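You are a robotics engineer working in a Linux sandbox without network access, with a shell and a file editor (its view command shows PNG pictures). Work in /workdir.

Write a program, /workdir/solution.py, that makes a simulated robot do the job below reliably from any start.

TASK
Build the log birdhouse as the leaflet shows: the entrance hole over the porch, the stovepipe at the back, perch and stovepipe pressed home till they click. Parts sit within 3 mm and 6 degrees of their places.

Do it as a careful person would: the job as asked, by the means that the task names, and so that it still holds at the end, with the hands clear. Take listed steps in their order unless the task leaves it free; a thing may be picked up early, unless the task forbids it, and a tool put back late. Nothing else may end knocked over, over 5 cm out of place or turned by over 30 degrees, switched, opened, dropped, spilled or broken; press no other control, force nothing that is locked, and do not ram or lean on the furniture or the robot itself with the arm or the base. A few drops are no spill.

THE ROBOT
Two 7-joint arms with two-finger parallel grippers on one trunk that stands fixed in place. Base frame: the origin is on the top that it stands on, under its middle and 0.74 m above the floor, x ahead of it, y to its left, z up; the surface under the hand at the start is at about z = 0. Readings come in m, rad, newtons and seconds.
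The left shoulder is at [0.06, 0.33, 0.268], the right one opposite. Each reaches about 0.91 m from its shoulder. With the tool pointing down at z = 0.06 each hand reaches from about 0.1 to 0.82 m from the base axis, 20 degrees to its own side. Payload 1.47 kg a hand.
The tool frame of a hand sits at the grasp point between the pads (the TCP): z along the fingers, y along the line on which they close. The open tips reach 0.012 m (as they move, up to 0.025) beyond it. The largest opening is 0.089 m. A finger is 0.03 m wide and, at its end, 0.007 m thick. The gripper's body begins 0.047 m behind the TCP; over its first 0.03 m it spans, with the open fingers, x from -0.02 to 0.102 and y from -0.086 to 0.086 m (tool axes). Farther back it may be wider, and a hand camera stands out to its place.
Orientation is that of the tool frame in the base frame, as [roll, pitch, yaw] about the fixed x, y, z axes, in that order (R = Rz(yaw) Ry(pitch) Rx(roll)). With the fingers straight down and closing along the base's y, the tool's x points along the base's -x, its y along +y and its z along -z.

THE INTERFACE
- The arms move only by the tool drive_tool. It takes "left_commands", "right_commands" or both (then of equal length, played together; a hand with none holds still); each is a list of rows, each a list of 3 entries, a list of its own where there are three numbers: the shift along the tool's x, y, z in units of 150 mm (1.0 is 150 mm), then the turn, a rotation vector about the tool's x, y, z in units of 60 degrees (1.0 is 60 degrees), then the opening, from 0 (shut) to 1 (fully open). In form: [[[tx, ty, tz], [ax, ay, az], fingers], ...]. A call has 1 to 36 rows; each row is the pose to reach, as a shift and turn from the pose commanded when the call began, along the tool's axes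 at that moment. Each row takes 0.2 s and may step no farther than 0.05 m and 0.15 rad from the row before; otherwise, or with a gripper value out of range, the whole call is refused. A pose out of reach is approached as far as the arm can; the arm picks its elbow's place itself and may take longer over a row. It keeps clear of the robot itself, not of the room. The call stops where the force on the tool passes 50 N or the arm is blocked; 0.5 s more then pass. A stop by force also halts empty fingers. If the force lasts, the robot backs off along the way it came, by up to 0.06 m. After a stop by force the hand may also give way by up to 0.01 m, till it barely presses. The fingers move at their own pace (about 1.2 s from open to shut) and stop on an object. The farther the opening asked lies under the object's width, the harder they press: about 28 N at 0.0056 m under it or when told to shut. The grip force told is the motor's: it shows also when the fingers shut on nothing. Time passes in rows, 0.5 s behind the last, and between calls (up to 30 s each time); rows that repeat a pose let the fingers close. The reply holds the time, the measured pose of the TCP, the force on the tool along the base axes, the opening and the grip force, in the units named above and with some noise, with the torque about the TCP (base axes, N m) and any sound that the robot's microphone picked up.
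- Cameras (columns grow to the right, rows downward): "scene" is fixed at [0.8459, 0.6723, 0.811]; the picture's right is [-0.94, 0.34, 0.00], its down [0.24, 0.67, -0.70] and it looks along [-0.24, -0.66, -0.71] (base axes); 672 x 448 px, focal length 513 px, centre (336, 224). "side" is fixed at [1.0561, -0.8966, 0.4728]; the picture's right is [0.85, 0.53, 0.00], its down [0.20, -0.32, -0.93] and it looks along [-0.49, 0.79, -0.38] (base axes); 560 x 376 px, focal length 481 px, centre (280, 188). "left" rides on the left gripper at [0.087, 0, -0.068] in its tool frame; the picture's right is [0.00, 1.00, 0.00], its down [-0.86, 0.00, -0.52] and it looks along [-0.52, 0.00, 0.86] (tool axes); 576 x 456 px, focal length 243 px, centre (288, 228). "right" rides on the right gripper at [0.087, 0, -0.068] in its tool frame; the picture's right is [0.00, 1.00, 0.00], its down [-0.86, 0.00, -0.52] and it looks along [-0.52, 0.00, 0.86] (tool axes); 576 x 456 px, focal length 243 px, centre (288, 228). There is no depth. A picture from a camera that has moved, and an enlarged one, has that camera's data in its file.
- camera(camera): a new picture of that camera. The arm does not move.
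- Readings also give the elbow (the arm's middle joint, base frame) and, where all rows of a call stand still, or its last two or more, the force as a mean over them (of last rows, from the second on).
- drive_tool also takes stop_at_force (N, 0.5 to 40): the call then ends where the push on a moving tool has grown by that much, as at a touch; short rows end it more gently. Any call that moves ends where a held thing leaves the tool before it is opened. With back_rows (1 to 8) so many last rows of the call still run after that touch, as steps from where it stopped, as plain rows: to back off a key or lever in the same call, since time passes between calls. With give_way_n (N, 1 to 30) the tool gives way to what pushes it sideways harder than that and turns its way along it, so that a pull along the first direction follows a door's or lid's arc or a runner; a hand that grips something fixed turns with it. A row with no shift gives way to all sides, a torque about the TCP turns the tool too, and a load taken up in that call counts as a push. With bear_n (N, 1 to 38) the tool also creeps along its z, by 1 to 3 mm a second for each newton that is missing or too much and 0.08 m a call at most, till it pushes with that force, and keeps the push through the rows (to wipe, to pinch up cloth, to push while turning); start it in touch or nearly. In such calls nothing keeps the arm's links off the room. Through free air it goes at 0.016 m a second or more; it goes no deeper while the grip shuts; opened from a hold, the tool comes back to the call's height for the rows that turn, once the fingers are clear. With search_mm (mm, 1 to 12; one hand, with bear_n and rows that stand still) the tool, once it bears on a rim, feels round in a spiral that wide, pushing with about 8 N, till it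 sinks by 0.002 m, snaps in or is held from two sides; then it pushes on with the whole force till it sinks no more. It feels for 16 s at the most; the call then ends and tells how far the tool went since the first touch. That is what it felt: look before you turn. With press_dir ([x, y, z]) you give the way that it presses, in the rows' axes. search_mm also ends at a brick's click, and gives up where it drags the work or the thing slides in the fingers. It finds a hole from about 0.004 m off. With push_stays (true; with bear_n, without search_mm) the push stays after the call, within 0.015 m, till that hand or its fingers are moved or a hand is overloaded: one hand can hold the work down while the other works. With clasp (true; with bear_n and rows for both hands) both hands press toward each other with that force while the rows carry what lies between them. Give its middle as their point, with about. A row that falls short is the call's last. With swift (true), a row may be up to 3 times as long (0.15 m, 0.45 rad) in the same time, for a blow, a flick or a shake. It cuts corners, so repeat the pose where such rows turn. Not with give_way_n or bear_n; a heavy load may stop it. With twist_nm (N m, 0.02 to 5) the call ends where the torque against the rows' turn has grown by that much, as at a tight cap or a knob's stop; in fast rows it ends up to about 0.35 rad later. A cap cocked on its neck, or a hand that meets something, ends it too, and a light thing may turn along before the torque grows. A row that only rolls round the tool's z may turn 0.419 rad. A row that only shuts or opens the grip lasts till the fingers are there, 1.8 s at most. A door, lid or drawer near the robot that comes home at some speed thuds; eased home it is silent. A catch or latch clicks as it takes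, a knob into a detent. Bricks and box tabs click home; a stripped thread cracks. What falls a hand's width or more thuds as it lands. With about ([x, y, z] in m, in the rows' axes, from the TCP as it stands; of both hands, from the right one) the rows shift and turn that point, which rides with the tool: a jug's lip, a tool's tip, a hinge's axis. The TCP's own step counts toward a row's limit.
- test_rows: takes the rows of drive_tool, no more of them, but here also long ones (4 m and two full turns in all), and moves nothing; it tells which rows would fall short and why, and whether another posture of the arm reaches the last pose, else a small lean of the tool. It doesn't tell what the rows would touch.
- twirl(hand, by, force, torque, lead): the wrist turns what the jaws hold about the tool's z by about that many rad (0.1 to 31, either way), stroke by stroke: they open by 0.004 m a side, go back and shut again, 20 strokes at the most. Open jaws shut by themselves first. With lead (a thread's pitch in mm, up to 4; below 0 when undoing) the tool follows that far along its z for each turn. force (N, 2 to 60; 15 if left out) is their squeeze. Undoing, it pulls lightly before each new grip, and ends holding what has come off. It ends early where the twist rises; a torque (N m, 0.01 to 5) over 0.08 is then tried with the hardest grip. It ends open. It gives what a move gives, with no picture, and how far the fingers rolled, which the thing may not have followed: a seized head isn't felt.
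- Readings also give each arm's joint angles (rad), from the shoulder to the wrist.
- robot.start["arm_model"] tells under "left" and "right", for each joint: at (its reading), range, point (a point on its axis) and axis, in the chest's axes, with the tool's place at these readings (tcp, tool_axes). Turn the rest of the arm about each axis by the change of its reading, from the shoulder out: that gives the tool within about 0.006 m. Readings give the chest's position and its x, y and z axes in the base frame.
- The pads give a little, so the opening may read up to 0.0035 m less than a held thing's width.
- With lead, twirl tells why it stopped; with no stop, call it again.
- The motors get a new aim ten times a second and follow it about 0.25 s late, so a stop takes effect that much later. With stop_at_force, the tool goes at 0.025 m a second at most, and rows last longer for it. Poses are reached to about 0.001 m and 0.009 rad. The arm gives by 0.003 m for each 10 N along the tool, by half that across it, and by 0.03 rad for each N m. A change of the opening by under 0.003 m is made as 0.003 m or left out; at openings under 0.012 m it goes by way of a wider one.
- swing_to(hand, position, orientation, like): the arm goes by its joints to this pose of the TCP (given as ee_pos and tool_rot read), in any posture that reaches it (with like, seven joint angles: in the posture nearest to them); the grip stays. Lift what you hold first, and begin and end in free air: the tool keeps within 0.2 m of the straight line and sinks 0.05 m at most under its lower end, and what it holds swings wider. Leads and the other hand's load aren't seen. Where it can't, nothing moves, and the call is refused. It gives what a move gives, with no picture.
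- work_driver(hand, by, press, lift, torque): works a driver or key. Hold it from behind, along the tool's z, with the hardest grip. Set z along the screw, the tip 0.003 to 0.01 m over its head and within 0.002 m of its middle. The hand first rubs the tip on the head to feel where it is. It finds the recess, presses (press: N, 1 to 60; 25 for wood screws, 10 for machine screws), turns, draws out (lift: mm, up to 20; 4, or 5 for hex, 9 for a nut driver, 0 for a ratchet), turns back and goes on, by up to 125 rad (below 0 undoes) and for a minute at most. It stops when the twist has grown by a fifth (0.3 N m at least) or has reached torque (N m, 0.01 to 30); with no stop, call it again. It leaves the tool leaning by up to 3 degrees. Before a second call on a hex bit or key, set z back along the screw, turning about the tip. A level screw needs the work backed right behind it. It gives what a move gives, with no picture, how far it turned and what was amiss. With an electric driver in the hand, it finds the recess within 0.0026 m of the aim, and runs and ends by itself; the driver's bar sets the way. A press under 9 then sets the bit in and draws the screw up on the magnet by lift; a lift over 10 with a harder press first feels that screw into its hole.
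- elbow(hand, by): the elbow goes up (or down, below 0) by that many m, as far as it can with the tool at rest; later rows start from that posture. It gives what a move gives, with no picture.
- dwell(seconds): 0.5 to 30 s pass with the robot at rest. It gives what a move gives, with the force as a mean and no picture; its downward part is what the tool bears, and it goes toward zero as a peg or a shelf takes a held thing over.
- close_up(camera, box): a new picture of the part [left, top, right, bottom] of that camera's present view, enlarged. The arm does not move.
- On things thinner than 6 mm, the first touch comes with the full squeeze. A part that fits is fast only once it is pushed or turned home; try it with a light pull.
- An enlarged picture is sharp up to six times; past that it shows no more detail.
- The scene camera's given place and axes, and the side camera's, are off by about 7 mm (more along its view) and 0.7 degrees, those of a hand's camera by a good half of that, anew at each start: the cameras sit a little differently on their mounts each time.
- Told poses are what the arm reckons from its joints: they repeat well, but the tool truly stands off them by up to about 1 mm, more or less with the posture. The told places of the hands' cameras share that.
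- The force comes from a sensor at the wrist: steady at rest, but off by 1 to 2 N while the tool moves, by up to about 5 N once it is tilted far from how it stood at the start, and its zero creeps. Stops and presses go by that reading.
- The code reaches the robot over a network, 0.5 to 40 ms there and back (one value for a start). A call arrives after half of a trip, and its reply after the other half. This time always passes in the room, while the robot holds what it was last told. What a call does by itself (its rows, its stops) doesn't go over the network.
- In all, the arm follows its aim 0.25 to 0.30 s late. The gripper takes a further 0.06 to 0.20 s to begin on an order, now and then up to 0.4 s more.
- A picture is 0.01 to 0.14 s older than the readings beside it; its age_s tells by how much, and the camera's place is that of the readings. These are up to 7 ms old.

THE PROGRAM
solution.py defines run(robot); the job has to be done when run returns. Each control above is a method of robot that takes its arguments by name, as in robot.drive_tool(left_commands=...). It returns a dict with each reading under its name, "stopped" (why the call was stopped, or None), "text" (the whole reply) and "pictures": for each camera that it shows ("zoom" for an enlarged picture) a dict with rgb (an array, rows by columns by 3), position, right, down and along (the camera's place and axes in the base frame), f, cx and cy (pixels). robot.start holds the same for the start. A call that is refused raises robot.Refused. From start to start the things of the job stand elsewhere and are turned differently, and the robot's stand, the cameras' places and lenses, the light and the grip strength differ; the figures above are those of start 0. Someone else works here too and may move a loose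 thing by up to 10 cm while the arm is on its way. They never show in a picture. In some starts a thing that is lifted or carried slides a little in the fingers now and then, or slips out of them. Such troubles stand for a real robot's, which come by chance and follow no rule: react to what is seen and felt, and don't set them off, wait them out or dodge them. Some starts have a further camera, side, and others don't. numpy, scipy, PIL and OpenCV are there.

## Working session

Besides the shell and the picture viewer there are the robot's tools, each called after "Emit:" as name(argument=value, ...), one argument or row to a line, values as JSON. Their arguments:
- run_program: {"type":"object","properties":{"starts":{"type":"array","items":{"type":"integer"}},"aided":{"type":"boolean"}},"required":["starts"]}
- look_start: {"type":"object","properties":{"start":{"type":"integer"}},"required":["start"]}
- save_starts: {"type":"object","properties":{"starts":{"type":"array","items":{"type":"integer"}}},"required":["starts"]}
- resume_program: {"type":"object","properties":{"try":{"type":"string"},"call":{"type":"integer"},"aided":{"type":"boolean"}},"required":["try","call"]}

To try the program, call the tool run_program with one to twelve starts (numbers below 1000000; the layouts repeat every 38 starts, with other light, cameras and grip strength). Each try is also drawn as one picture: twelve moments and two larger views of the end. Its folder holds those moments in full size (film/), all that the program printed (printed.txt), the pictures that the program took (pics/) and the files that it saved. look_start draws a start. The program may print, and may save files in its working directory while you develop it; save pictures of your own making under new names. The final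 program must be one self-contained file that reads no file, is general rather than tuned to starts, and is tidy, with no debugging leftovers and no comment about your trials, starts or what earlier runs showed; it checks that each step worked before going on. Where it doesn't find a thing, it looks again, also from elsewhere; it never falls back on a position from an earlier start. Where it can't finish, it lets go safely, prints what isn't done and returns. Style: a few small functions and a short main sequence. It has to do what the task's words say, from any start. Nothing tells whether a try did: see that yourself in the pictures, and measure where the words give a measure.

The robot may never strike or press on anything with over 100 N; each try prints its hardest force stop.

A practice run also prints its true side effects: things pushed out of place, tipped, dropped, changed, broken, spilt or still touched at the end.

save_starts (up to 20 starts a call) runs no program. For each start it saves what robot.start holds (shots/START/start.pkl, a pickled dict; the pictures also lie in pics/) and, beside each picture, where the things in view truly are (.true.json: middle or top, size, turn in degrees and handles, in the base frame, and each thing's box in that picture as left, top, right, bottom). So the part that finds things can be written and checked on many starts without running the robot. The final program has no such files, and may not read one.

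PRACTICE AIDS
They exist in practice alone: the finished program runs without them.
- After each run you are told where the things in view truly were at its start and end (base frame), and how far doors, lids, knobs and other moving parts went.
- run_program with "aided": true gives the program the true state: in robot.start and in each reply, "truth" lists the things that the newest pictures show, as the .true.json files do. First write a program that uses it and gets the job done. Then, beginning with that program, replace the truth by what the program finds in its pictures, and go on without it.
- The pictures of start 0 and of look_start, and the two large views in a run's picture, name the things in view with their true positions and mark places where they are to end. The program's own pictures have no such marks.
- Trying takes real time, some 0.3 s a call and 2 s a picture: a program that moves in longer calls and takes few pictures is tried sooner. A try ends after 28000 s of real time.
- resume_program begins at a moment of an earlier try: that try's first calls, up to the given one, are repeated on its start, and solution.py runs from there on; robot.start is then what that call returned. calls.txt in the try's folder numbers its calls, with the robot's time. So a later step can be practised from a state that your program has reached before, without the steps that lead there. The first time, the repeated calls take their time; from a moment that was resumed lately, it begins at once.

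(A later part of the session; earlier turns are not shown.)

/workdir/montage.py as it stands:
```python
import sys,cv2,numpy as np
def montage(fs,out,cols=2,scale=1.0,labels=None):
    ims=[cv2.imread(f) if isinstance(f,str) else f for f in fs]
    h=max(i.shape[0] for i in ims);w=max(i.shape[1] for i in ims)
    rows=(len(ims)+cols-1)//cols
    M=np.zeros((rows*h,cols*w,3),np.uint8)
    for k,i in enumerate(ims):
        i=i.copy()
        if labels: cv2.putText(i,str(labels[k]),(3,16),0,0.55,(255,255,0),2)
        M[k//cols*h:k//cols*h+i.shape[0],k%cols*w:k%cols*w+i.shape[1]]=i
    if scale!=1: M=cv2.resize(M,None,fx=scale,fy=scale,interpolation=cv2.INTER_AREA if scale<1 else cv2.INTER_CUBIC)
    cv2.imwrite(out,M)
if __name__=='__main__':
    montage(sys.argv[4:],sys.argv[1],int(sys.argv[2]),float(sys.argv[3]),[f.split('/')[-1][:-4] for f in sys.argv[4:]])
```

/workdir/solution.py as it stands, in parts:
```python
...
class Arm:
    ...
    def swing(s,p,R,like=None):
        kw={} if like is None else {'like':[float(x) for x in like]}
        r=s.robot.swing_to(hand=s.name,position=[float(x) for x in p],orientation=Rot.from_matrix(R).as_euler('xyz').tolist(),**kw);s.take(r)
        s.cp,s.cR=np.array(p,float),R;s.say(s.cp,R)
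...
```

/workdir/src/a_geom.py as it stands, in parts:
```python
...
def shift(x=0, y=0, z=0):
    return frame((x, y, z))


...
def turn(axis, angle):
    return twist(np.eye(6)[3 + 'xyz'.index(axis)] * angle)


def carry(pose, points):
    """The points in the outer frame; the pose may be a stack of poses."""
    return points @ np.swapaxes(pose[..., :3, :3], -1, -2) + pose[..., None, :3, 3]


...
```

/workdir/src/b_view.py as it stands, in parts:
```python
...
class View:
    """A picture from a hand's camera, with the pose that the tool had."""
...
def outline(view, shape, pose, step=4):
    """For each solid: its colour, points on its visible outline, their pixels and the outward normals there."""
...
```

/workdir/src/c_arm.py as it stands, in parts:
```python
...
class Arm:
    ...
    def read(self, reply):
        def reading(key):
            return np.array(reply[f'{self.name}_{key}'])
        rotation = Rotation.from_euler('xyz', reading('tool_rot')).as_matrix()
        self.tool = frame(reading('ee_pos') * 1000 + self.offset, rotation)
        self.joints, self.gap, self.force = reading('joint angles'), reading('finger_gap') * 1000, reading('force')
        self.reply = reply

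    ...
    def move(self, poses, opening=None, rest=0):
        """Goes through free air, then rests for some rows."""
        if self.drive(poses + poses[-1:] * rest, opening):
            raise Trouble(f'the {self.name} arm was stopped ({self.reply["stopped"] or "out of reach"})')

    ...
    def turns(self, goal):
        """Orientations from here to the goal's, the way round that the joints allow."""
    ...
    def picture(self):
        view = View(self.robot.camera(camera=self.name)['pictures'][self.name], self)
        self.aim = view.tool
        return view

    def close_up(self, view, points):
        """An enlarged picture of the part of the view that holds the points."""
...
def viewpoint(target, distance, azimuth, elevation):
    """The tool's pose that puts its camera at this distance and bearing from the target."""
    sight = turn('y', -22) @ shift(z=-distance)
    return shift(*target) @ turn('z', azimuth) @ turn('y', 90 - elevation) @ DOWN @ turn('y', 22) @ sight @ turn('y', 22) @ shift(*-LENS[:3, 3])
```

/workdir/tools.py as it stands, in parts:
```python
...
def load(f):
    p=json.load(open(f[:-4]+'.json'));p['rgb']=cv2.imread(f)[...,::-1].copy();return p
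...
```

View /workdir/v/a.png

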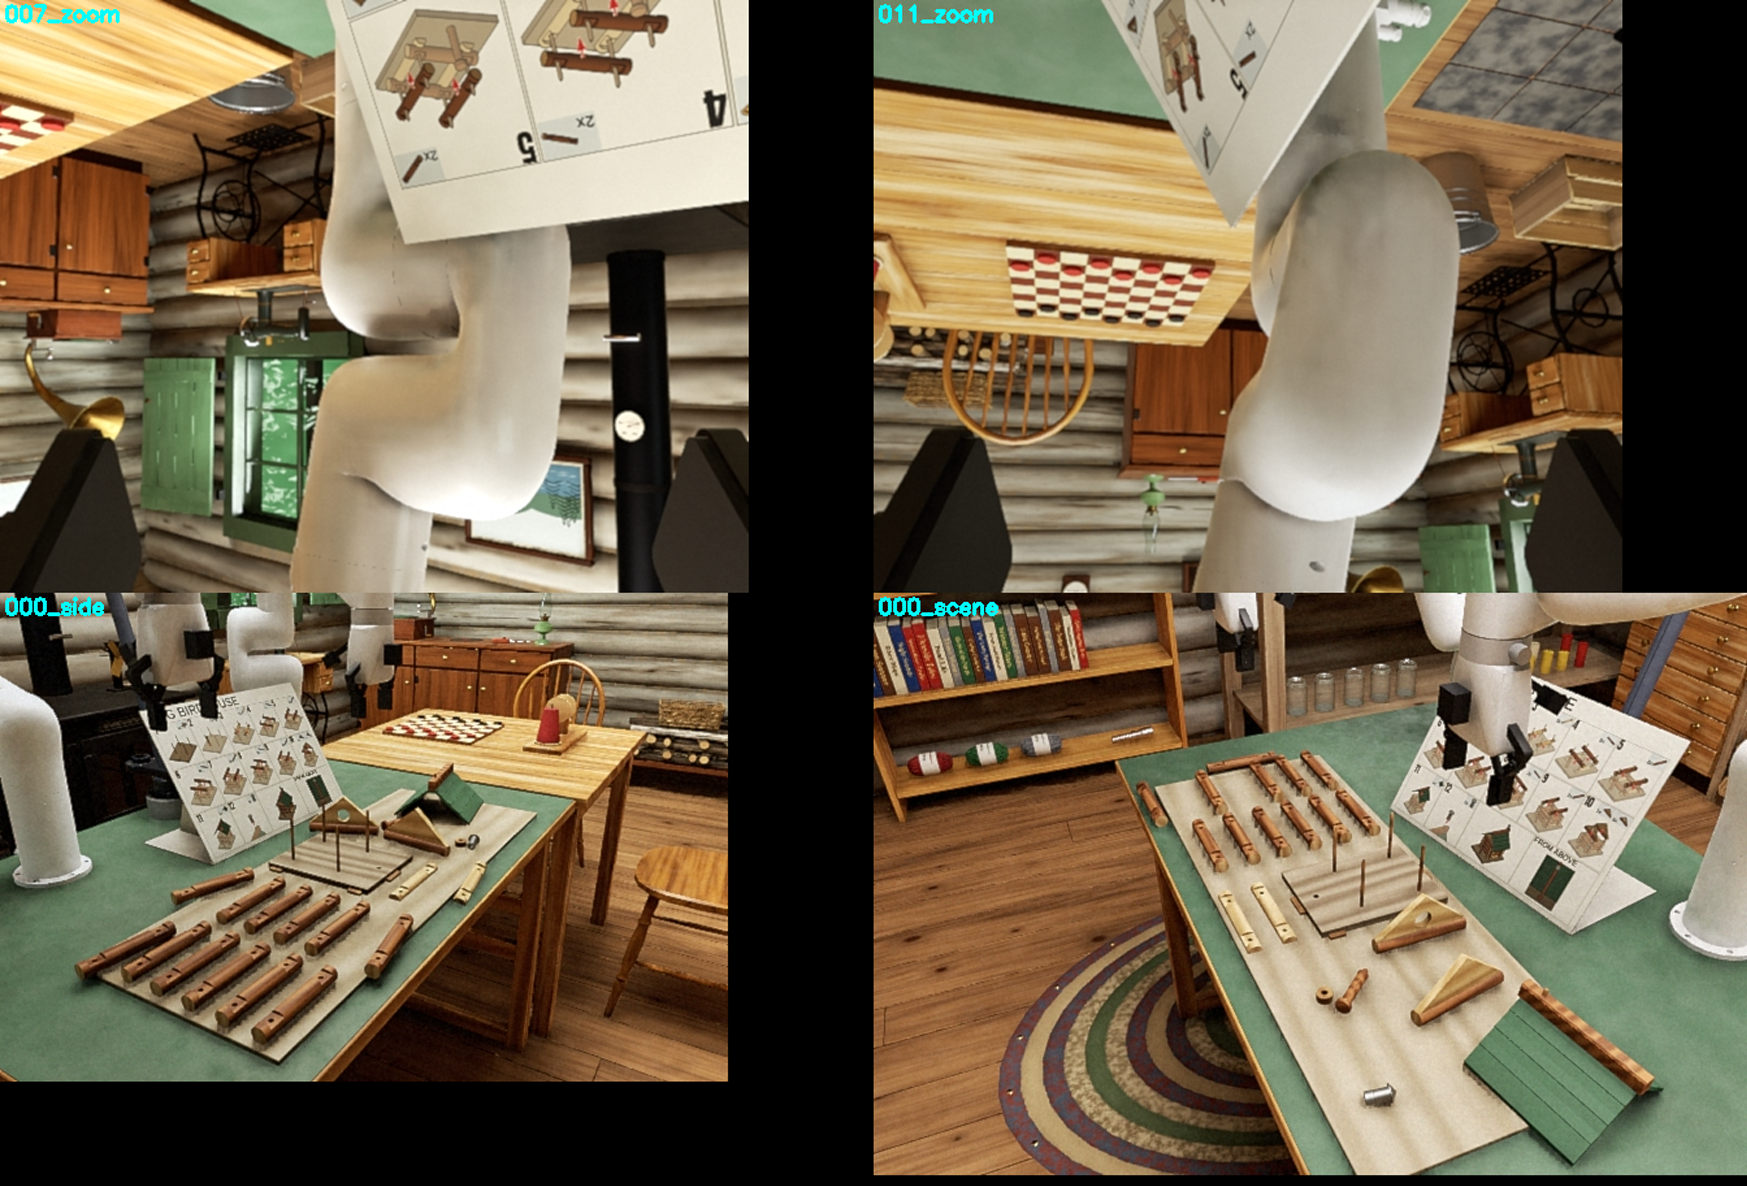

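```bash
cd /workdir; mkdir -p dev; cat > build.py <<'E'
import sys,glob
src=''.join(open(f).read() for f in sorted(glob.glob('/workdir/src/*.py')))
open('/workdir/sol.py','w').write(src)
for t in sys.argv[1:]: src+='\n'+open(f'/workdir/dev/{t}.py').read()
open('/workdir/solution.py','w').write(src)
E
python3 - <<'E'
import json,numpy as np
yb=[]
for i in range(20):
    d=json.load(open(f'/workdir/shots/{i}/pics/000_scene.true.json'));d=d['things'] if isinstance(d,dict) else d
    ys=[round(t['centre'][1]*1000) for t in d if 'notched' in t['name']]
    yb.append(max((-50,0,50),key=lambda y:sum(v in(y-200,y-370) for v in ys)))
print(yb)
E
cat > dev/collect.py <<'E'
import pickle
def run(robot):
    ys=[round(t['centre'][1]*1000) for t in robot.start['truth'] if 'notched' in t['name']]
    yb=max((-50,0,50),key=lambda y:sum(v in(y-200,y-370) for v in ys))
    out=[]
    class Rec:
        start=robot.start;Refused=robot.Refused
        def __getattr__(s,k):
            def f(**kw):
                r=getattr(robot,k)(**kw)
                if k in('camera','close_up'): s.last=list(r['pictures'].values())[0]
                for key in r:
                    if 'leant' in key: print(key)
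                return r
            return f
    rec=Rec();arms=[Arm(rec,n) for n in('left','right')]
    def goto(a,T):
        R=a.turns(T);R[:,:3,3]=np.linspace(a.aim[:3,3],T[:3,3],len(R));a.move(list(R[1:-1])+[T],rest=2)
    def snap(a,tag,pts=None):
        v=a.picture();out.append((a.name,tag,a.gap,rec.last,a.tool))
        if pts is not None: a.close_up(v,pts);out.append((a.name,tag+'z',a.gap,rec.last,a.tool))
    park=lambda a:shift(380,a.side*330,260)@turn('z',a.side*90)@DOWN
    for a in arms[::-1]: a.swing(park(a))
    base=shift(465,yb,20)
    for a in arms:
        s=a.side
        for x,y in((440,400),(640,400),(640,190),(440,190)):
            goto(a,viewpoint((x,s*y,0),310,s*90,85));snap(a,'survey')
        for az in(90,0,-90,180):
            goto(a,viewpoint((485,yb,55),215,s*az,68));snap(a,'calib',carry(base,box((-55,108),(-55,55),(0,85))))
        goto(a,park(a))
    pickle.dump((yb,out),open('views.pkl','wb'))
E
python3 build.py collect; python3 -c "
import pickle;print(pickle.load(open('shots/0/start.pkl','rb')).keys())"
```

```text
[-50, -50, -50, 50, -50, 50, -50, 0, 50, -50, -50, -50, 50, -50, -50, 0, 50, -50, -50, 0]
dict_keys(['stopped', 'text', 'clock', 'left_ee_pos', 'left_tool_rot', 'left_force', 'left_ft_torque', 'left_finger_gap', 'left_grasp_force', 'left_joint angles', 'left_elbow', 'right_ee_pos', 'right_tool_rot', 'right_force', 'right_ft_torque', 'right_finger_gap', 'right_grasp_force', 'right_joint angles', 'right_elbow', 'chest position', 'chest axes', 'pictures', 'arm_model'])
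```

Emit:
run_program(
  starts=[0],
  aided=true,
)

```text
start 0: the program ran to its end; ended at 75 s after 48 calls; force stops 0; side effects: none; picture: runs/011_start0/film.png
truly, at the start (base frame, m): split sill log middle [0.715, 0.001, 0.011], turned -82.0 degrees; split sill log middle [0.634, -0.05, 0.014], turned 90.0 degrees; notched log middle [0.701, -0.251, 0.02], turned 99.0 degrees; notched log middle [0.67, -0.42, 0.02], turned 90.0 degrees; notched log middle [0.616, -0.25, 0.02], turned 90.0 degrees; notched log middle [0.616, -0.42, 0.02], turned 90.0 degrees; notched log middle [0.562, -0.25, 0.02], turned 90.0 degrees; notched log middle [0.562, -0.42, 0.02], turned 90.0 degrees; notched log middle [0.508, -0.25, 0.02], turned 90.0 degrees; notched log middle [0.508, -0.42, 0.02], turned 90.0 degrees; notched log middle [0.454, -0.25, 0.02], turned 90.0 degrees; notched log middle [0.454, -0.42, 0.02], turned 90.0 degrees; notched log middle [0.368, -0.246, 0.02], turned 72.0 degrees; notched log middle [0.404, -0.446, 0.02], turned -97.0 degrees; entrance gable middle [0.409, 0.078, 0.049], turned -159.0 degrees; plain gable middle [0.566, 0.088, 0.049], turned 173.0 degrees
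truly, at the end (base frame, m): split sill log middle [0.715, 0.001, 0.011], turned -82.0 degrees; split sill log middle [0.634, -0.05, 0.014], turned 90.0 degrees; notched log middle [0.701, -0.251, 0.02], turned 99.0 degrees; notched log middle [0.67, -0.42, 0.02], turned 90.0 degrees; notched log middle [0.616, -0.25, 0.02], turned 90.0 degrees; notched log middle [0.616, -0.42, 0.02], turned 90.0 degrees; notched log middle [0.562, -0.25, 0.02], turned 90.0 degrees; notched log middle [0.562, -0.42, 0.02], turned 90.0 degrees; notched log middle [0.508, -0.25, 0.02], turned 90.0 degrees; notched log middle [0.508, -0.42, 0.02], turned 90.0 degrees; notched log middle [0.454, -0.25, 0.02], turned 90.0 degrees; notched log middle [0.454, -0.42, 0.02], turned 90.0 degrees; notched log middle [0.368, -0.246, 0.02], turned 72.0 degrees; notched log middle [0.404, -0.446, 0.02], turned -97.0 degrees; entrance gable middle [0.409, 0.078, 0.049], turned -159.0 degrees; plain gable middle [0.566, 0.088, 0.049], turned 173.0 degrees
```

Emit:
run_program(
  starts=[2,3,4,7,8,9,11,15,16,18],
  aided=true,
)

```text
start 2: the program ran to its end; ended at 74 s after 48 calls; force stops 0; side effects: none; picture: runs/012_start2/film.png
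truly, at the start (base frame, m): split sill log middle [0.686, -0.05, 0.014], turned 90.0 degrees; split sill log middle [0.634, -0.05, 0.014], turned 90.0 degrees; notched log middle [0.67, -0.25, 0.02], turned 90.0 degrees; notched log middle [0.708, -0.417, 0.019], turned -113.0 degrees; notched log middle [0.616, -0.25, 0.02], turned 90.0 degrees; notched log middle [0.616, -0.42, 0.02], turned 90.0 degrees; notched log middle [0.562, -0.25, 0.02], turned 90.0 degrees; notched log middle [0.562, -0.42, 0.02], turned 90.0 degrees; notched log middle [0.508, -0.25, 0.02], turned 90.0 degrees; notched log middle [0.51, -0.445, 0.02], turned -80.0 degrees; notched log middle [0.454, -0.25, 0.02], turned 90.0 degrees; notched log middle [0.451, -0.436, 0.02], turned 92.0 degrees; notched log middle [0.4, -0.25, 0.02], turned 90.0 degrees; notched log middle [0.382, -0.442, 0.02], turned -106.0 degrees; entrance gable middle [0.438, 0.071, 0.049], turned 14.0 degrees; plain gable middle [0.385, 0.168, 0.049], turned -17.0 degrees
truly, at the end (base frame, m): split sill log middle [0.686, -0.05, 0.014], turned 90.0 degrees; split sill log middle [0.634, -0.05, 0.014], turned 90.0 degrees; notched log middle [0.67, -0.25, 0.02], turned 90.0 degrees; notched log middle [0.708, -0.417, 0.019], turned -113.0 degrees; notched log middle [0.616, -0.25, 0.02], turned 90.0 degrees; notched log middle [0.616, -0.42, 0.02], turned 90.0 degrees; notched log middle [0.562, -0.25, 0.02], turned 90.0 degrees; notched log middle [0.562, -0.42, 0.02], turned 90.0 degrees; notched log middle [0.508, -0.25, 0.02], turned 90.0 degrees; notched log middle [0.51, -0.445, 0.02], turned -80.0 degrees; notched log middle [0.454, -0.25, 0.02], turned 90.0 degrees; notched log middle [0.451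, -0.436, 0.02], turned 92.0 degrees; notched log middle [0.4, -0.25, 0.02], turned 90.0 degrees; notched log middle [0.382, -0.442, 0.02], turned -106.0 degrees; entrance gable middle [0.438, 0.071, 0.049], turned 14.0 degrees; plain gable middle [0.385, 0.168, 0.049], turned -17.0 degrees

start 3: the program ran to its end; ended at 76 s after 48 calls; force stops 0; side effects: none; picture: runs/012_start3/film.png
truly, at the start (base frame, m): split sill log middle [0.686, 0.05, 0.014], turned 90.0 degrees; split sill log middle [0.634, 0.05, 0.014], turned 90.0 degrees; notched log middle [0.67, -0.15, 0.02], turned 90.0 degrees; notched log middle [0.725, -0.337, 0.011], turned 92.0 degrees; notched log middle [0.616, -0.15, 0.02], turned 90.0 degrees; notched log middle [0.616, -0.32, 0.02], turned 90.0 degrees; notched log middle [0.562, -0.15, 0.02], turned 90.0 degrees; notched log middle [0.523, -0.424, 0.011], turned 0.0 degrees; notched log middle [0.508, -0.15, 0.02], turned 90.0 degrees; notched log middle [0.508, -0.32, 0.02], turned 90.0 degrees; notched log middle [0.454, -0.15, 0.02], turned 90.0 degrees; notched log middle [0.454, -0.32, 0.02], turned 90.0 degrees; notched log middle [0.4, -0.15, 0.02], turned 90.0 degrees; notched log middle [0.4, -0.32, 0.02], turned 90.0 degrees; entrance gable middle [0.465, 0.185, 0.049], turned -180.0 degrees; plain gable middle [0.481, 0.311, 0.049], turned 11.0 degrees
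truly, at the end (base frame, m): split sill log middle [0.686, 0.05, 0.014], turned 90.0 degrees; split sill log middle [0.634, 0.05, 0.014], turned 90.0 degrees; notched log middle [0.67, -0.15, 0.02], turned 90.0 degrees; notched log middle [0.725, -0.337, 0.011], turned 92.0 degrees; notched log middle [0.616, -0.15, 0.02], turned 90.0 degrees; notched log middle [0.616, -0.32, 0.02], turned 90.0 degrees; notched log middle [0.562, -0.15, 0.02], turned 90.0 degrees; notched log middle [0.523, -0.424, 0.011], turned 0.0 degrees; notched log middle [0.508, -0.15, 0.02], turned 90.0 degrees; notched log middle [0.508, -0.32, 0.02], turned 90.0 degrees; notched log middle [0.454, -0.15, 0.02], turned 90.0 degrees; notched log middle [0.454, -0.32, 0.02], turned 90.0 degrees; notched log middle [0.4, -0.15, 0.02], turned 90.0 degrees; notched log middle [0.4, -0.32, 0.02], turned 90.0 degrees; entrance gable middle [0.465, 0.185, 0.049], turned -180.0 degrees; plain gable middle [0.481, 0.311, 0.049], turned 11.0 degrees

start 4: the program ran to its end; ended at 75 s after 48 calls; force stops 0; side effects: none; picture: runs/012_start4/film.png
truly, at the start (base frame, m): split sill log middle [0.708, -0.012, 0.014], turned -67.0 degrees; split sill log middle [0.634, -0.05, 0.014], turned 90.0 degrees; notched log middle [0.67, -0.25, 0.02], turned 90.0 degrees; notched log middle [0.743, -0.491, 0.011], turned -92.0 degrees; notched log middle [0.616, -0.25, 0.02], turned 90.0 degrees; notched log middle [0.616, -0.42, 0.02], turned 90.0 degrees; notched log middle [0.562, -0.25, 0.02], turned 90.0 degrees; notched log middle [0.562, -0.42, 0.02], turned 90.0 degrees; notched log middle [0.508, -0.25, 0.02], turned 90.0 degrees; notched log middle [0.508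, -0.42, 0.02], turned 90.0 degrees; notched log middle [0.45, -0.228, 0.02], turned -100.0 degrees; notched log middle [0.454, -0.42, 0.02], turned 90.0 degrees; notched log middle [0.4, -0.25, 0.02], turned 90.0 degrees; notched log middle [0.4, -0.42, 0.02], turned 90.0 degrees; entrance gable middle [0.637, 0.303, 0.049], turned 89.0 degrees; plain gable middle [0.417, 0.169, 0.049], turned 140.0 degrees
truly, at the end (base frame, m): split sill log middle [0.708, -0.012, 0.014], turned -67.0 degrees; split sill log middle [0.634, -0.05, 0.014], turned 90.0 degrees; notched log middle [0.67, -0.25, 0.02], turned 90.0 degrees; notched log middle [0.743, -0.491, 0.011], turned -92.0 degrees; notched log middle [0.616, -0.25, 0.02], turned 90.0 degrees; notched log middle [0.616, -0.42, 0.02], turned 90.0 degrees; notched log middle [0.562, -0.25, 0.02], turned 90.0 degrees; notched log middle [0.562, -0.42, 0.02], turned 90.0 degrees; notched log middle [0.508, -0.25, 0.02], turned 90.0 degrees; notched log middle [0.508, -0.42, 0.02], turned 90.0 degrees; notched log middle [0.45, -0.228, 0.02], turned -100.0 degrees; notched log middle [0.454, -0.42, 0.02], turned 90.0 degrees; notched log middle [0.4, -0.25, 0.02], turned 90.0 degrees; notched log middle [0.4, -0.42, 0.02], turned 90.0 degrees; entrance gable middle [0.637, 0.303, 0.049], turned 89.0 degrees; plain gable middle [0.417, 0.169, 0.049], turned 140.0 degrees

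start 7: the program ran to its end; ended at 74 s after 48 calls; force stops 0; side effects: none; picture: runs/012_start7/film.png
truly, at the start (base frame, m): split sill log middle [0.676, 0.101, 0.014], turned -96.0 degrees; split sill log middle [0.634, 0.0, 0.014], turned 90.0 degrees; notched log middle [0.697, -0.159, 0.02], turned 75.0 degrees; notched log middle [0.67, -0.37, 0.02], turned 90.0 degrees; notched log middle [0.616, -0.2, 0.02], turned 90.0 degrees; notched log middle [0.616, -0.37, 0.02], turned 90.0 degrees; notched log middle [0.562, -0.2, 0.02], turned 90.0 degrees; notched log middle [0.562, -0.37, 0.02], turned 90.0 degrees; notched log middle [0.508, -0.2, 0.02], turned 90.0 degrees; notched log middle [0.508, -0.37, 0.02], turned 90.0 degrees; notched log middle [0.454, -0.2, 0.02], turned 90.0 degrees; notched log middle [0.454, -0.37, 0.02], turned 90.0 degrees; notched log middle [0.375, -0.174, 0.02], turned 69.0 degrees; notched log middle [0.4, -0.37, 0.02], turned 90.0 degrees; entrance gable middle [0.465, 0.135, 0.049], turned -180.0 degrees; plain gable middle [0.517, 0.249, 0.049], turned 6.0 degrees
truly, at the end (base frame, m): split sill log middle [0.676, 0.101, 0.014], turned -96.0 degrees; split sill log middle [0.634, 0.0, 0.014], turned 90.0 degrees; notched log middle [0.697, -0.159, 0.02], turned 75.0 degrees; notched log middle [0.67, -0.37, 0.02], turned 90.0 degrees; notched log middle [0.616, -0.2, 0.02], turned 90.0 degrees; notched log middle [0.616, -0.37, 0.02], turned 90.0 degrees; notched log middle [0.562, -0.2, 0.02], turned 90.0 degrees; notched log middle [0.562, -0.37, 0.02], turned 90.0 degrees; notched log middle [0.508, -0.2, 0.02], turned 90.0 degrees; notched log middle [0.508, -0.37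, 0.02], turned 90.0 degrees; notched log middle [0.454, -0.2, 0.02], turned 90.0 degrees; notched log middle [0.454, -0.37, 0.02], turned 90.0 degrees; notched log middle [0.375, -0.174, 0.02], turned 69.0 degrees; notched log middle [0.4, -0.37, 0.02], turned 90.0 degrees; entrance gable middle [0.465, 0.135, 0.049], turned -180.0 degrees; plain gable middle [0.517, 0.249, 0.049], turned 6.0 degrees

start 8: the program ran to its end; ended at 73 s after 48 calls; force stops 0; side effects: none; picture: runs/012_start8/film.png
truly, at the start (base frame, m): split sill log middle [0.691, 0.02, 0.014], turned 92.0 degrees; split sill log middle [0.634, 0.05, 0.014], turned 90.0 degrees; notched log middle [0.67, -0.15, 0.02], turned 90.0 degrees; notched log middle [0.67, -0.32, 0.02], turned 90.0 degrees; notched log middle [0.628, -0.16, 0.02], turned -93.0 degrees; notched log middle [0.616, -0.32, 0.02], turned 90.0 degrees; notched log middle [0.562, -0.15, 0.02], turned 90.0 degrees; notched log middle [0.562, -0.32, 0.02], turned 90.0 degrees; notched log middle [0.508, -0.15, 0.02], turned 90.0 degrees; notched log middle [0.508, -0.32, 0.02], turned 90.0 degrees; notched log middle [0.454, -0.15, 0.02], turned 90.0 degrees; notched log middle [0.454, -0.32, 0.02], turned 90.0 degrees; notched log middle [0.4, -0.15, 0.02], turned 90.0 degrees; notched log middle [0.39, -0.366, 0.02], turned 86.0 degrees; entrance gable middle [0.465, 0.185, 0.049], turned 180.0 degrees; plain gable middle [0.432, 0.26, 0.049], turned 6.0 degrees
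truly, at the end (base frame, m): split sill log middle [0.691, 0.02, 0.014], turned 92.0 degrees; split sill log middle [0.634, 0.05, 0.014], turned 90.0 degrees; notched log middle [0.67, -0.15, 0.02], turned 90.0 degrees; notched log middle [0.67, -0.32, 0.02], turned 90.0 degrees; notched log middle [0.628, -0.16, 0.02], turned -93.0 degrees; notched log middle [0.616, -0.32, 0.02], turned 90.0 degrees; notched log middle [0.562, -0.15, 0.02], turned 90.0 degrees; notched log middle [0.562, -0.32, 0.02], turned 90.0 degrees; notched log middle [0.508, -0.15, 0.02], turned 90.0 degrees; notched log middle [0.508, -0.32, 0.02], turned 90.0 degrees; notched log middle [0.454, -0.15, 0.02], turned 90.0 degrees; notched log middle [0.454, -0.32, 0.02], turned 90.0 degrees; notched log middle [0.4, -0.15, 0.02], turned 90.0 degrees; notched log middle [0.39, -0.366, 0.02], turned 86.0 degrees; entrance gable middle [0.465, 0.185, 0.049], turned 180.0 degrees; plain gable middle [0.432, 0.26, 0.049], turned 6.0 degrees

start 9: the program ran to its end; ended at 73 s after 48 calls; force stops 0; side effects: none; picture: runs/012_start9/film.png
truly, at the start (base frame, m): split sill log middle [0.716, 0.053, 0.012], turned 77.0 degrees; split sill log middle [0.634, -0.05, 0.014], turned 90.0 degrees; notched log middle [0.67, -0.25, 0.02], turned 90.0 degrees; notched log middle [0.67, -0.42, 0.02], turned 90.0 degrees; notched log middle [0.616, -0.25, 0.02], turned 90.0 degrees; notched log middle [0.616, -0.42, 0.02], turned 90.0 degrees; notched log middle [0.562, -0.25, 0.02], turned 90.0 degrees; notched log middle [0.562, -0.42, 0.02], turned 90.0 degrees; notched log middle [0.508, -0.25, 0.02], turned 90.0 degrees; notched log middle [0.508, -0.42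, 0.02], turned 90.0 degrees; notched log middle [0.454, -0.25, 0.02], turned 90.0 degrees; notched log middle [0.454, -0.42, 0.02], turned 90.0 degrees; notched log middle [0.4, -0.25, 0.02], turned 90.0 degrees; notched log middle [0.4, -0.42, 0.02], turned 90.0 degrees; entrance gable middle [0.594, 0.113, 0.049], turned 95.0 degrees; plain gable middle [0.418, 0.176, 0.049], turned -178.0 degrees
truly, at the end (base frame, m): split sill log middle [0.716, 0.053, 0.012], turned 77.0 degrees; split sill log middle [0.634, -0.05, 0.014], turned 90.0 degrees; notched log middle [0.67, -0.25, 0.02], turned 90.0 degrees; notched log middle [0.67, -0.42, 0.02], turned 90.0 degrees; notched log middle [0.616, -0.25, 0.02], turned 90.0 degrees; notched log middle [0.616, -0.42, 0.02], turned 90.0 degrees; notched log middle [0.562, -0.25, 0.02], turned 90.0 degrees; notched log middle [0.562, -0.42, 0.02], turned 90.0 degrees; notched log middle [0.508, -0.25, 0.02], turned 90.0 degrees; notched log middle [0.508, -0.42, 0.02], turned 90.0 degrees; notched log middle [0.454, -0.25, 0.02], turned 90.0 degrees; notched log middle [0.454, -0.42, 0.02], turned 90.0 degrees; notched log middle [0.4, -0.25, 0.02], turned 90.0 degrees; notched log middle [0.4, -0.42, 0.02], turned 90.0 degrees; entrance gable middle [0.594, 0.113, 0.049], turned 95.0 degrees; plain gable middle [0.418, 0.176, 0.049], turned -178.0 degrees

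start 11: the program ran to its end; ended at 75 s after 48 calls; force stops 0; side effects: none; picture: runs/012_start11/film.png
truly, at the start (base frame, m): split sill log middle [0.698, -0.092, 0.014], turned 94.0 degrees; split sill log middle [0.634, -0.05, 0.014], turned 90.0 degrees; notched log middle [0.67, -0.25, 0.02], turned 90.0 degrees; notched log middle [0.67, -0.42, 0.02], turned 90.0 degrees; notched log middle [0.624, -0.243, 0.02], turned 95.0 degrees; notched log middle [0.616, -0.42, 0.02], turned 90.0 degrees; notched log middle [0.562, -0.25, 0.02], turned 90.0 degrees; notched log middle [0.562, -0.42, 0.02], turned 90.0 degrees; notched log middle [0.508, -0.25, 0.02], turned 90.0 degrees; notched log middle [0.508, -0.42, 0.02], turned 90.0 degrees; notched log middle [0.454, -0.25, 0.02], turned 90.0 degrees; notched log middle [0.454, -0.42, 0.02], turned 90.0 degrees; notched log middle [0.338, -0.136, 0.011], turned 92.0 degrees; notched log middle [0.4, -0.42, 0.02], turned 90.0 degrees; entrance gable middle [0.465, 0.085, 0.049], turned 180.0 degrees; plain gable middle [0.465, 0.145, 0.049], turned 180.0 degrees
truly, at the end (base frame, m): split sill log middle [0.698, -0.092, 0.014], turned 94.0 degrees; split sill log middle [0.634, -0.05, 0.014], turned 90.0 degrees; notched log middle [0.67, -0.25, 0.02], turned 90.0 degrees; notched log middle [0.67, -0.42, 0.02], turned 90.0 degrees; notched log middle [0.624, -0.243, 0.02], turned 95.0 degrees; notched log middle [0.616, -0.42, 0.02], turned 90.0 degrees; notched log middle [0.562, -0.25, 0.02], turned 90.0 degrees; notched log middle [0.562, -0.42, 0.02], turned 90.0 degrees; notched log middle [0.508, -0.25, 0.02], turned 90.0 degrees; notched log middle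 [0.508, -0.42, 0.02], turned 90.0 degrees; notched log middle [0.454, -0.25, 0.02], turned 90.0 degrees; notched log middle [0.454, -0.42, 0.02], turned 90.0 degrees; notched log middle [0.338, -0.136, 0.011], turned 92.0 degrees; notched log middle [0.4, -0.42, 0.02], turned 90.0 degrees; entrance gable middle [0.465, 0.085, 0.049], turned 180.0 degrees; plain gable middle [0.465, 0.145, 0.049], turned 180.0 degrees

start 15: the program ran to its end; ended at 75 s after 48 calls; force stops 0; side effects: none; picture: runs/012_start15/film.png
truly, at the start (base frame, m): split sill log middle [0.686, 0.0, 0.014], turned 90.0 degrees; split sill log middle [0.634, 0.0, 0.014], turned 90.0 degrees; notched log middle [0.67, -0.2, 0.02], turned 90.0 degrees; notched log middle [0.67, -0.37, 0.02], turned 90.0 degrees; notched log middle [0.616, -0.2, 0.02], turned 90.0 degrees; notched log middle [0.617, -0.397, 0.02], turned 80.0 degrees; notched log middle [0.562, -0.2, 0.02], turned 90.0 degrees; notched log middle [0.562, -0.37, 0.02], turned 90.0 degrees; notched log middle [0.508, -0.2, 0.02], turned 90.0 degrees; notched log middle [0.508, -0.37, 0.02], turned 90.0 degrees; notched log middle [0.454, -0.2, 0.02], turned 90.0 degrees; notched log middle [0.454, -0.37, 0.02], turned 90.0 degrees; notched log middle [0.349, -0.111, 0.011], turned -90.0 degrees; notched log middle [0.4, -0.37, 0.02], turned 90.0 degrees; entrance gable middle [0.465, 0.135, 0.049], turned 180.0 degrees; plain gable middle [0.465, 0.195, 0.049], turned 180.0 degrees
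truly, at the end (base frame, m): split sill log middle [0.686, 0.0, 0.014], turned 90.0 degrees; split sill log middle [0.634, 0.0, 0.014], turned 90.0 degrees; notched log middle [0.67, -0.2, 0.02], turned 90.0 degrees; notched log middle [0.67, -0.37, 0.02], turned 90.0 degrees; notched log middle [0.616, -0.2, 0.02], turned 90.0 degrees; notched log middle [0.617, -0.397, 0.02], turned 80.0 degrees; notched log middle [0.562, -0.2, 0.02], turned 90.0 degrees; notched log middle [0.562, -0.37, 0.02], turned 90.0 degrees; notched log middle [0.508, -0.2, 0.02], turned 90.0 degrees; notched log middle [0.508, -0.37, 0.02], turned 90.0 degrees; notched log middle [0.454, -0.2, 0.02], turned 90.0 degrees; notched log middle [0.454, -0.37, 0.02], turned 90.0 degrees; notched log middle [0.349, -0.111, 0.011], turned -90.0 degrees; notched log middle [0.4, -0.37, 0.02], turned 90.0 degrees; entrance gable middle [0.465, 0.135, 0.049], turned 180.0 degrees; plain gable middle [0.465, 0.195, 0.049], turned 180.0 degrees

start 16: the program ran to its end; ended at 74 s after 48 calls; force stops 0; side effects: none; picture: runs/012_start16/film.png
truly, at the start (base frame, m): split sill log middle [0.686, 0.05, 0.014], turned 90.0 degrees; split sill log middle [0.634, 0.05, 0.014], turned 90.0 degrees; notched log middle [0.738, -0.139, 0.011], turned 93.0 degrees; notched log middle [0.69, -0.348, 0.02], turned 67.0 degrees; notched log middle [0.633, -0.13, 0.02], turned -73.0 degrees; notched log middle [0.616, -0.32, 0.02], turned 90.0 degrees; notched log middle [0.562, -0.15, 0.02], turned 90.0 degrees; notched log middle [0.557, -0.36, 0.02], turned -80.0 degrees; notched log middle [0.508, -0.15, 0.02], turned 90.0 degrees; notched log middle [0.508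, -0.32, 0.02], turned 90.0 degrees; notched log middle [0.454, -0.15, 0.02], turned 90.0 degrees; notched log middle [0.454, -0.32, 0.02], turned 90.0 degrees; notched log middle [0.337, -0.196, 0.011], turned -91.0 degrees; notched log middle [0.365, -0.361, 0.02], turned -63.0 degrees; entrance gable middle [0.418, 0.211, 0.049], turned 24.0 degrees; plain gable middle [0.57, 0.252, 0.049], turned 26.0 degrees
truly, at the end (base frame, m): split sill log middle [0.686, 0.05, 0.014], turned 90.0 degrees; split sill log middle [0.634, 0.05, 0.014], turned 90.0 degrees; notched log middle [0.738, -0.139, 0.011], turned 93.0 degrees; notched log middle [0.69, -0.348, 0.02], turned 67.0 degrees; notched log middle [0.633, -0.13, 0.02], turned -73.0 degrees; notched log middle [0.616, -0.32, 0.02], turned 90.0 degrees; notched log middle [0.562, -0.15, 0.02], turned 90.0 degrees; notched log middle [0.557, -0.36, 0.02], turned -80.0 degrees; notched log middle [0.508, -0.15, 0.02], turned 90.0 degrees; notched log middle [0.508, -0.32, 0.02], turned 90.0 degrees; notched log middle [0.454, -0.15, 0.02], turned 90.0 degrees; notched log middle [0.454, -0.32, 0.02], turned 90.0 degrees; notched log middle [0.337, -0.196, 0.011], turned -91.0 degrees; notched log middle [0.365, -0.361, 0.02], turned -63.0 degrees; entrance gable middle [0.418, 0.211, 0.049], turned 24.0 degrees; plain gable middle [0.57, 0.252, 0.049], turned 26.0 degrees

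start 18: the program ran to its end; ended at 74 s after 48 calls; force stops 0; side effects: none; picture: runs/012_start18/film.png
truly, at the start (base frame, m): split sill log middle [0.692, -0.116, 0.014], turned 74.0 degrees; split sill log middle [0.634, -0.05, 0.014], turned 90.0 degrees; notched log middle [0.729, -0.314, 0.011], turned -87.0 degrees; notched log middle [0.689, -0.511, 0.018], turned 63.0 degrees; notched log middle [0.616, -0.25, 0.02], turned 90.0 degrees; notched log middle [0.616, -0.42, 0.02], turned 90.0 degrees; notched log middle [0.554, -0.225, 0.02], turned 82.0 degrees; notched log middle [0.562, -0.42, 0.02], turned 90.0 degrees; notched log middle [0.508, -0.25, 0.02], turned 90.0 degrees; notched log middle [0.522, -0.457, 0.02], turned -93.0 degrees; notched log middle [0.454, -0.25, 0.02], turned 90.0 degrees; notched log middle [0.454, -0.42, 0.02], turned 90.0 degrees; notched log middle [0.4, -0.25, 0.02], turned 90.0 degrees; notched log middle [0.4, -0.42, 0.02], turned 90.0 degrees; entrance gable middle [0.465, 0.085, 0.049], turned -180.0 degrees; plain gable middle [0.461, 0.197, 0.049], turned -135.0 degrees
truly, at the end (base frame, m): split sill log middle [0.692, -0.116, 0.014], turned 74.0 degrees; split sill log middle [0.634, -0.05, 0.014], turned 90.0 degrees; notched log middle [0.729, -0.314, 0.011], turned -87.0 degrees; notched log middle [0.689, -0.511, 0.018], turned 63.0 degrees; notched log middle [0.616, -0.25, 0.02], turned 90.0 degrees; notched log middle [0.616, -0.42, 0.02], turned 90.0 degrees; notched log middle [0.554, -0.225, 0.02], turned 82.0 degrees; notched log middle [0.562, -0.42, 0.02], turned 90.0 degrees; notched log middle [0.508, -0.25, 0.02], turned 90.0 degrees; notched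 log middle [0.522, -0.457, 0.02], turned -93.0 degrees; notched log middle [0.454, -0.25, 0.02], turned 90.0 degrees; notched log middle [0.454, -0.42, 0.02], turned 90.0 degrees; notched log middle [0.4, -0.25, 0.02], turned 90.0 degrees; notched log middle [0.4, -0.42, 0.02], turned 90.0 degrees; entrance gable middle [0.465, 0.085, 0.049], turned -180.0 degrees; plain gable middle [0.461, 0.197, 0.049], turned -135.0 degrees
```

```bash
cd /workdir; cat runs/01[1-9]*/printed.txt runs/02*/printed.txt | cut -c1-200; cat > dv.py <<'E'
import pickle,glob,time,json,sys
from montage import montage
exec(open('/workdir/sol.py').read())
np.set_printoptions(precision=2,suppress=True,linewidth=170)
def data(i):
    f=sorted(glob.glob(f'/workdir/runs/*_start{i}/views.pkl'))[0]
    yb,out=pickle.load(open(f,'rb'))
    class Rb: start=pickle.load(open(f'/workdir/shots/{i}/start.pkl','rb'))
    arms={n:Arm(Rb,n) for n in('left','right')};V={}
    for n,tag,gap,pic,tool in out:
        arms[n].gap=gap;v=View(pic,arms[n]);v.read=tool;V.setdefault((n,tag),[]).append(v)
    return yb,arms,V
def truth(i):
    d=json.load(open(f'/workdir/shots/{i}/pics/000_scene.true.json'));return d['things'] if isinstance(d,dict) else d
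def bgr(v): return v.rgb[...,::-1].astype(np.uint8).copy()
def draw(v,items,crop=None,im=None):
    im=bgr(v) if im is None else im
    P=[a[2] for sh,T in items for a in outline(v,sh,T)]
    if not P: return im if not crop else cv2.resize(im,(crop,crop))
    P=np.concatenate(P)
    if crop:
        c=(P.max(0)+P.min(0))/2;k=min(6,crop/((P.max(0)-P.min(0)).max()+30))
        im=cv2.warpAffine(im,np.array([[k,0,crop/2-k*c[0]],[0,k,crop/2-k*c[1]]]),(crop,crop),flags=cv2.INTER_CUBIC);P=(P-c)*k+crop/2
    for p in P: cv2.circle(im,tuple(np.round(p*16).astype(int).tolist()),10,(255,255,0),-1,cv2.LINE_AA,4)
    return im
STARTS=(0,2,3,4,7,8,9,11,15,16,18)
E
python3 - <<'E'
exec(open('/workdir/dv.py').read())
yb,arms,V=data(8)
montage([bgr(v) for k in(('left','survey'),('right','survey'),('left','calib'),('right','calibz')) for v in V[k]],'/workdir/v/a.png',4,.75)
E
```

```text
cat: 'runs/02*/printed.txt': No such file or directory
```

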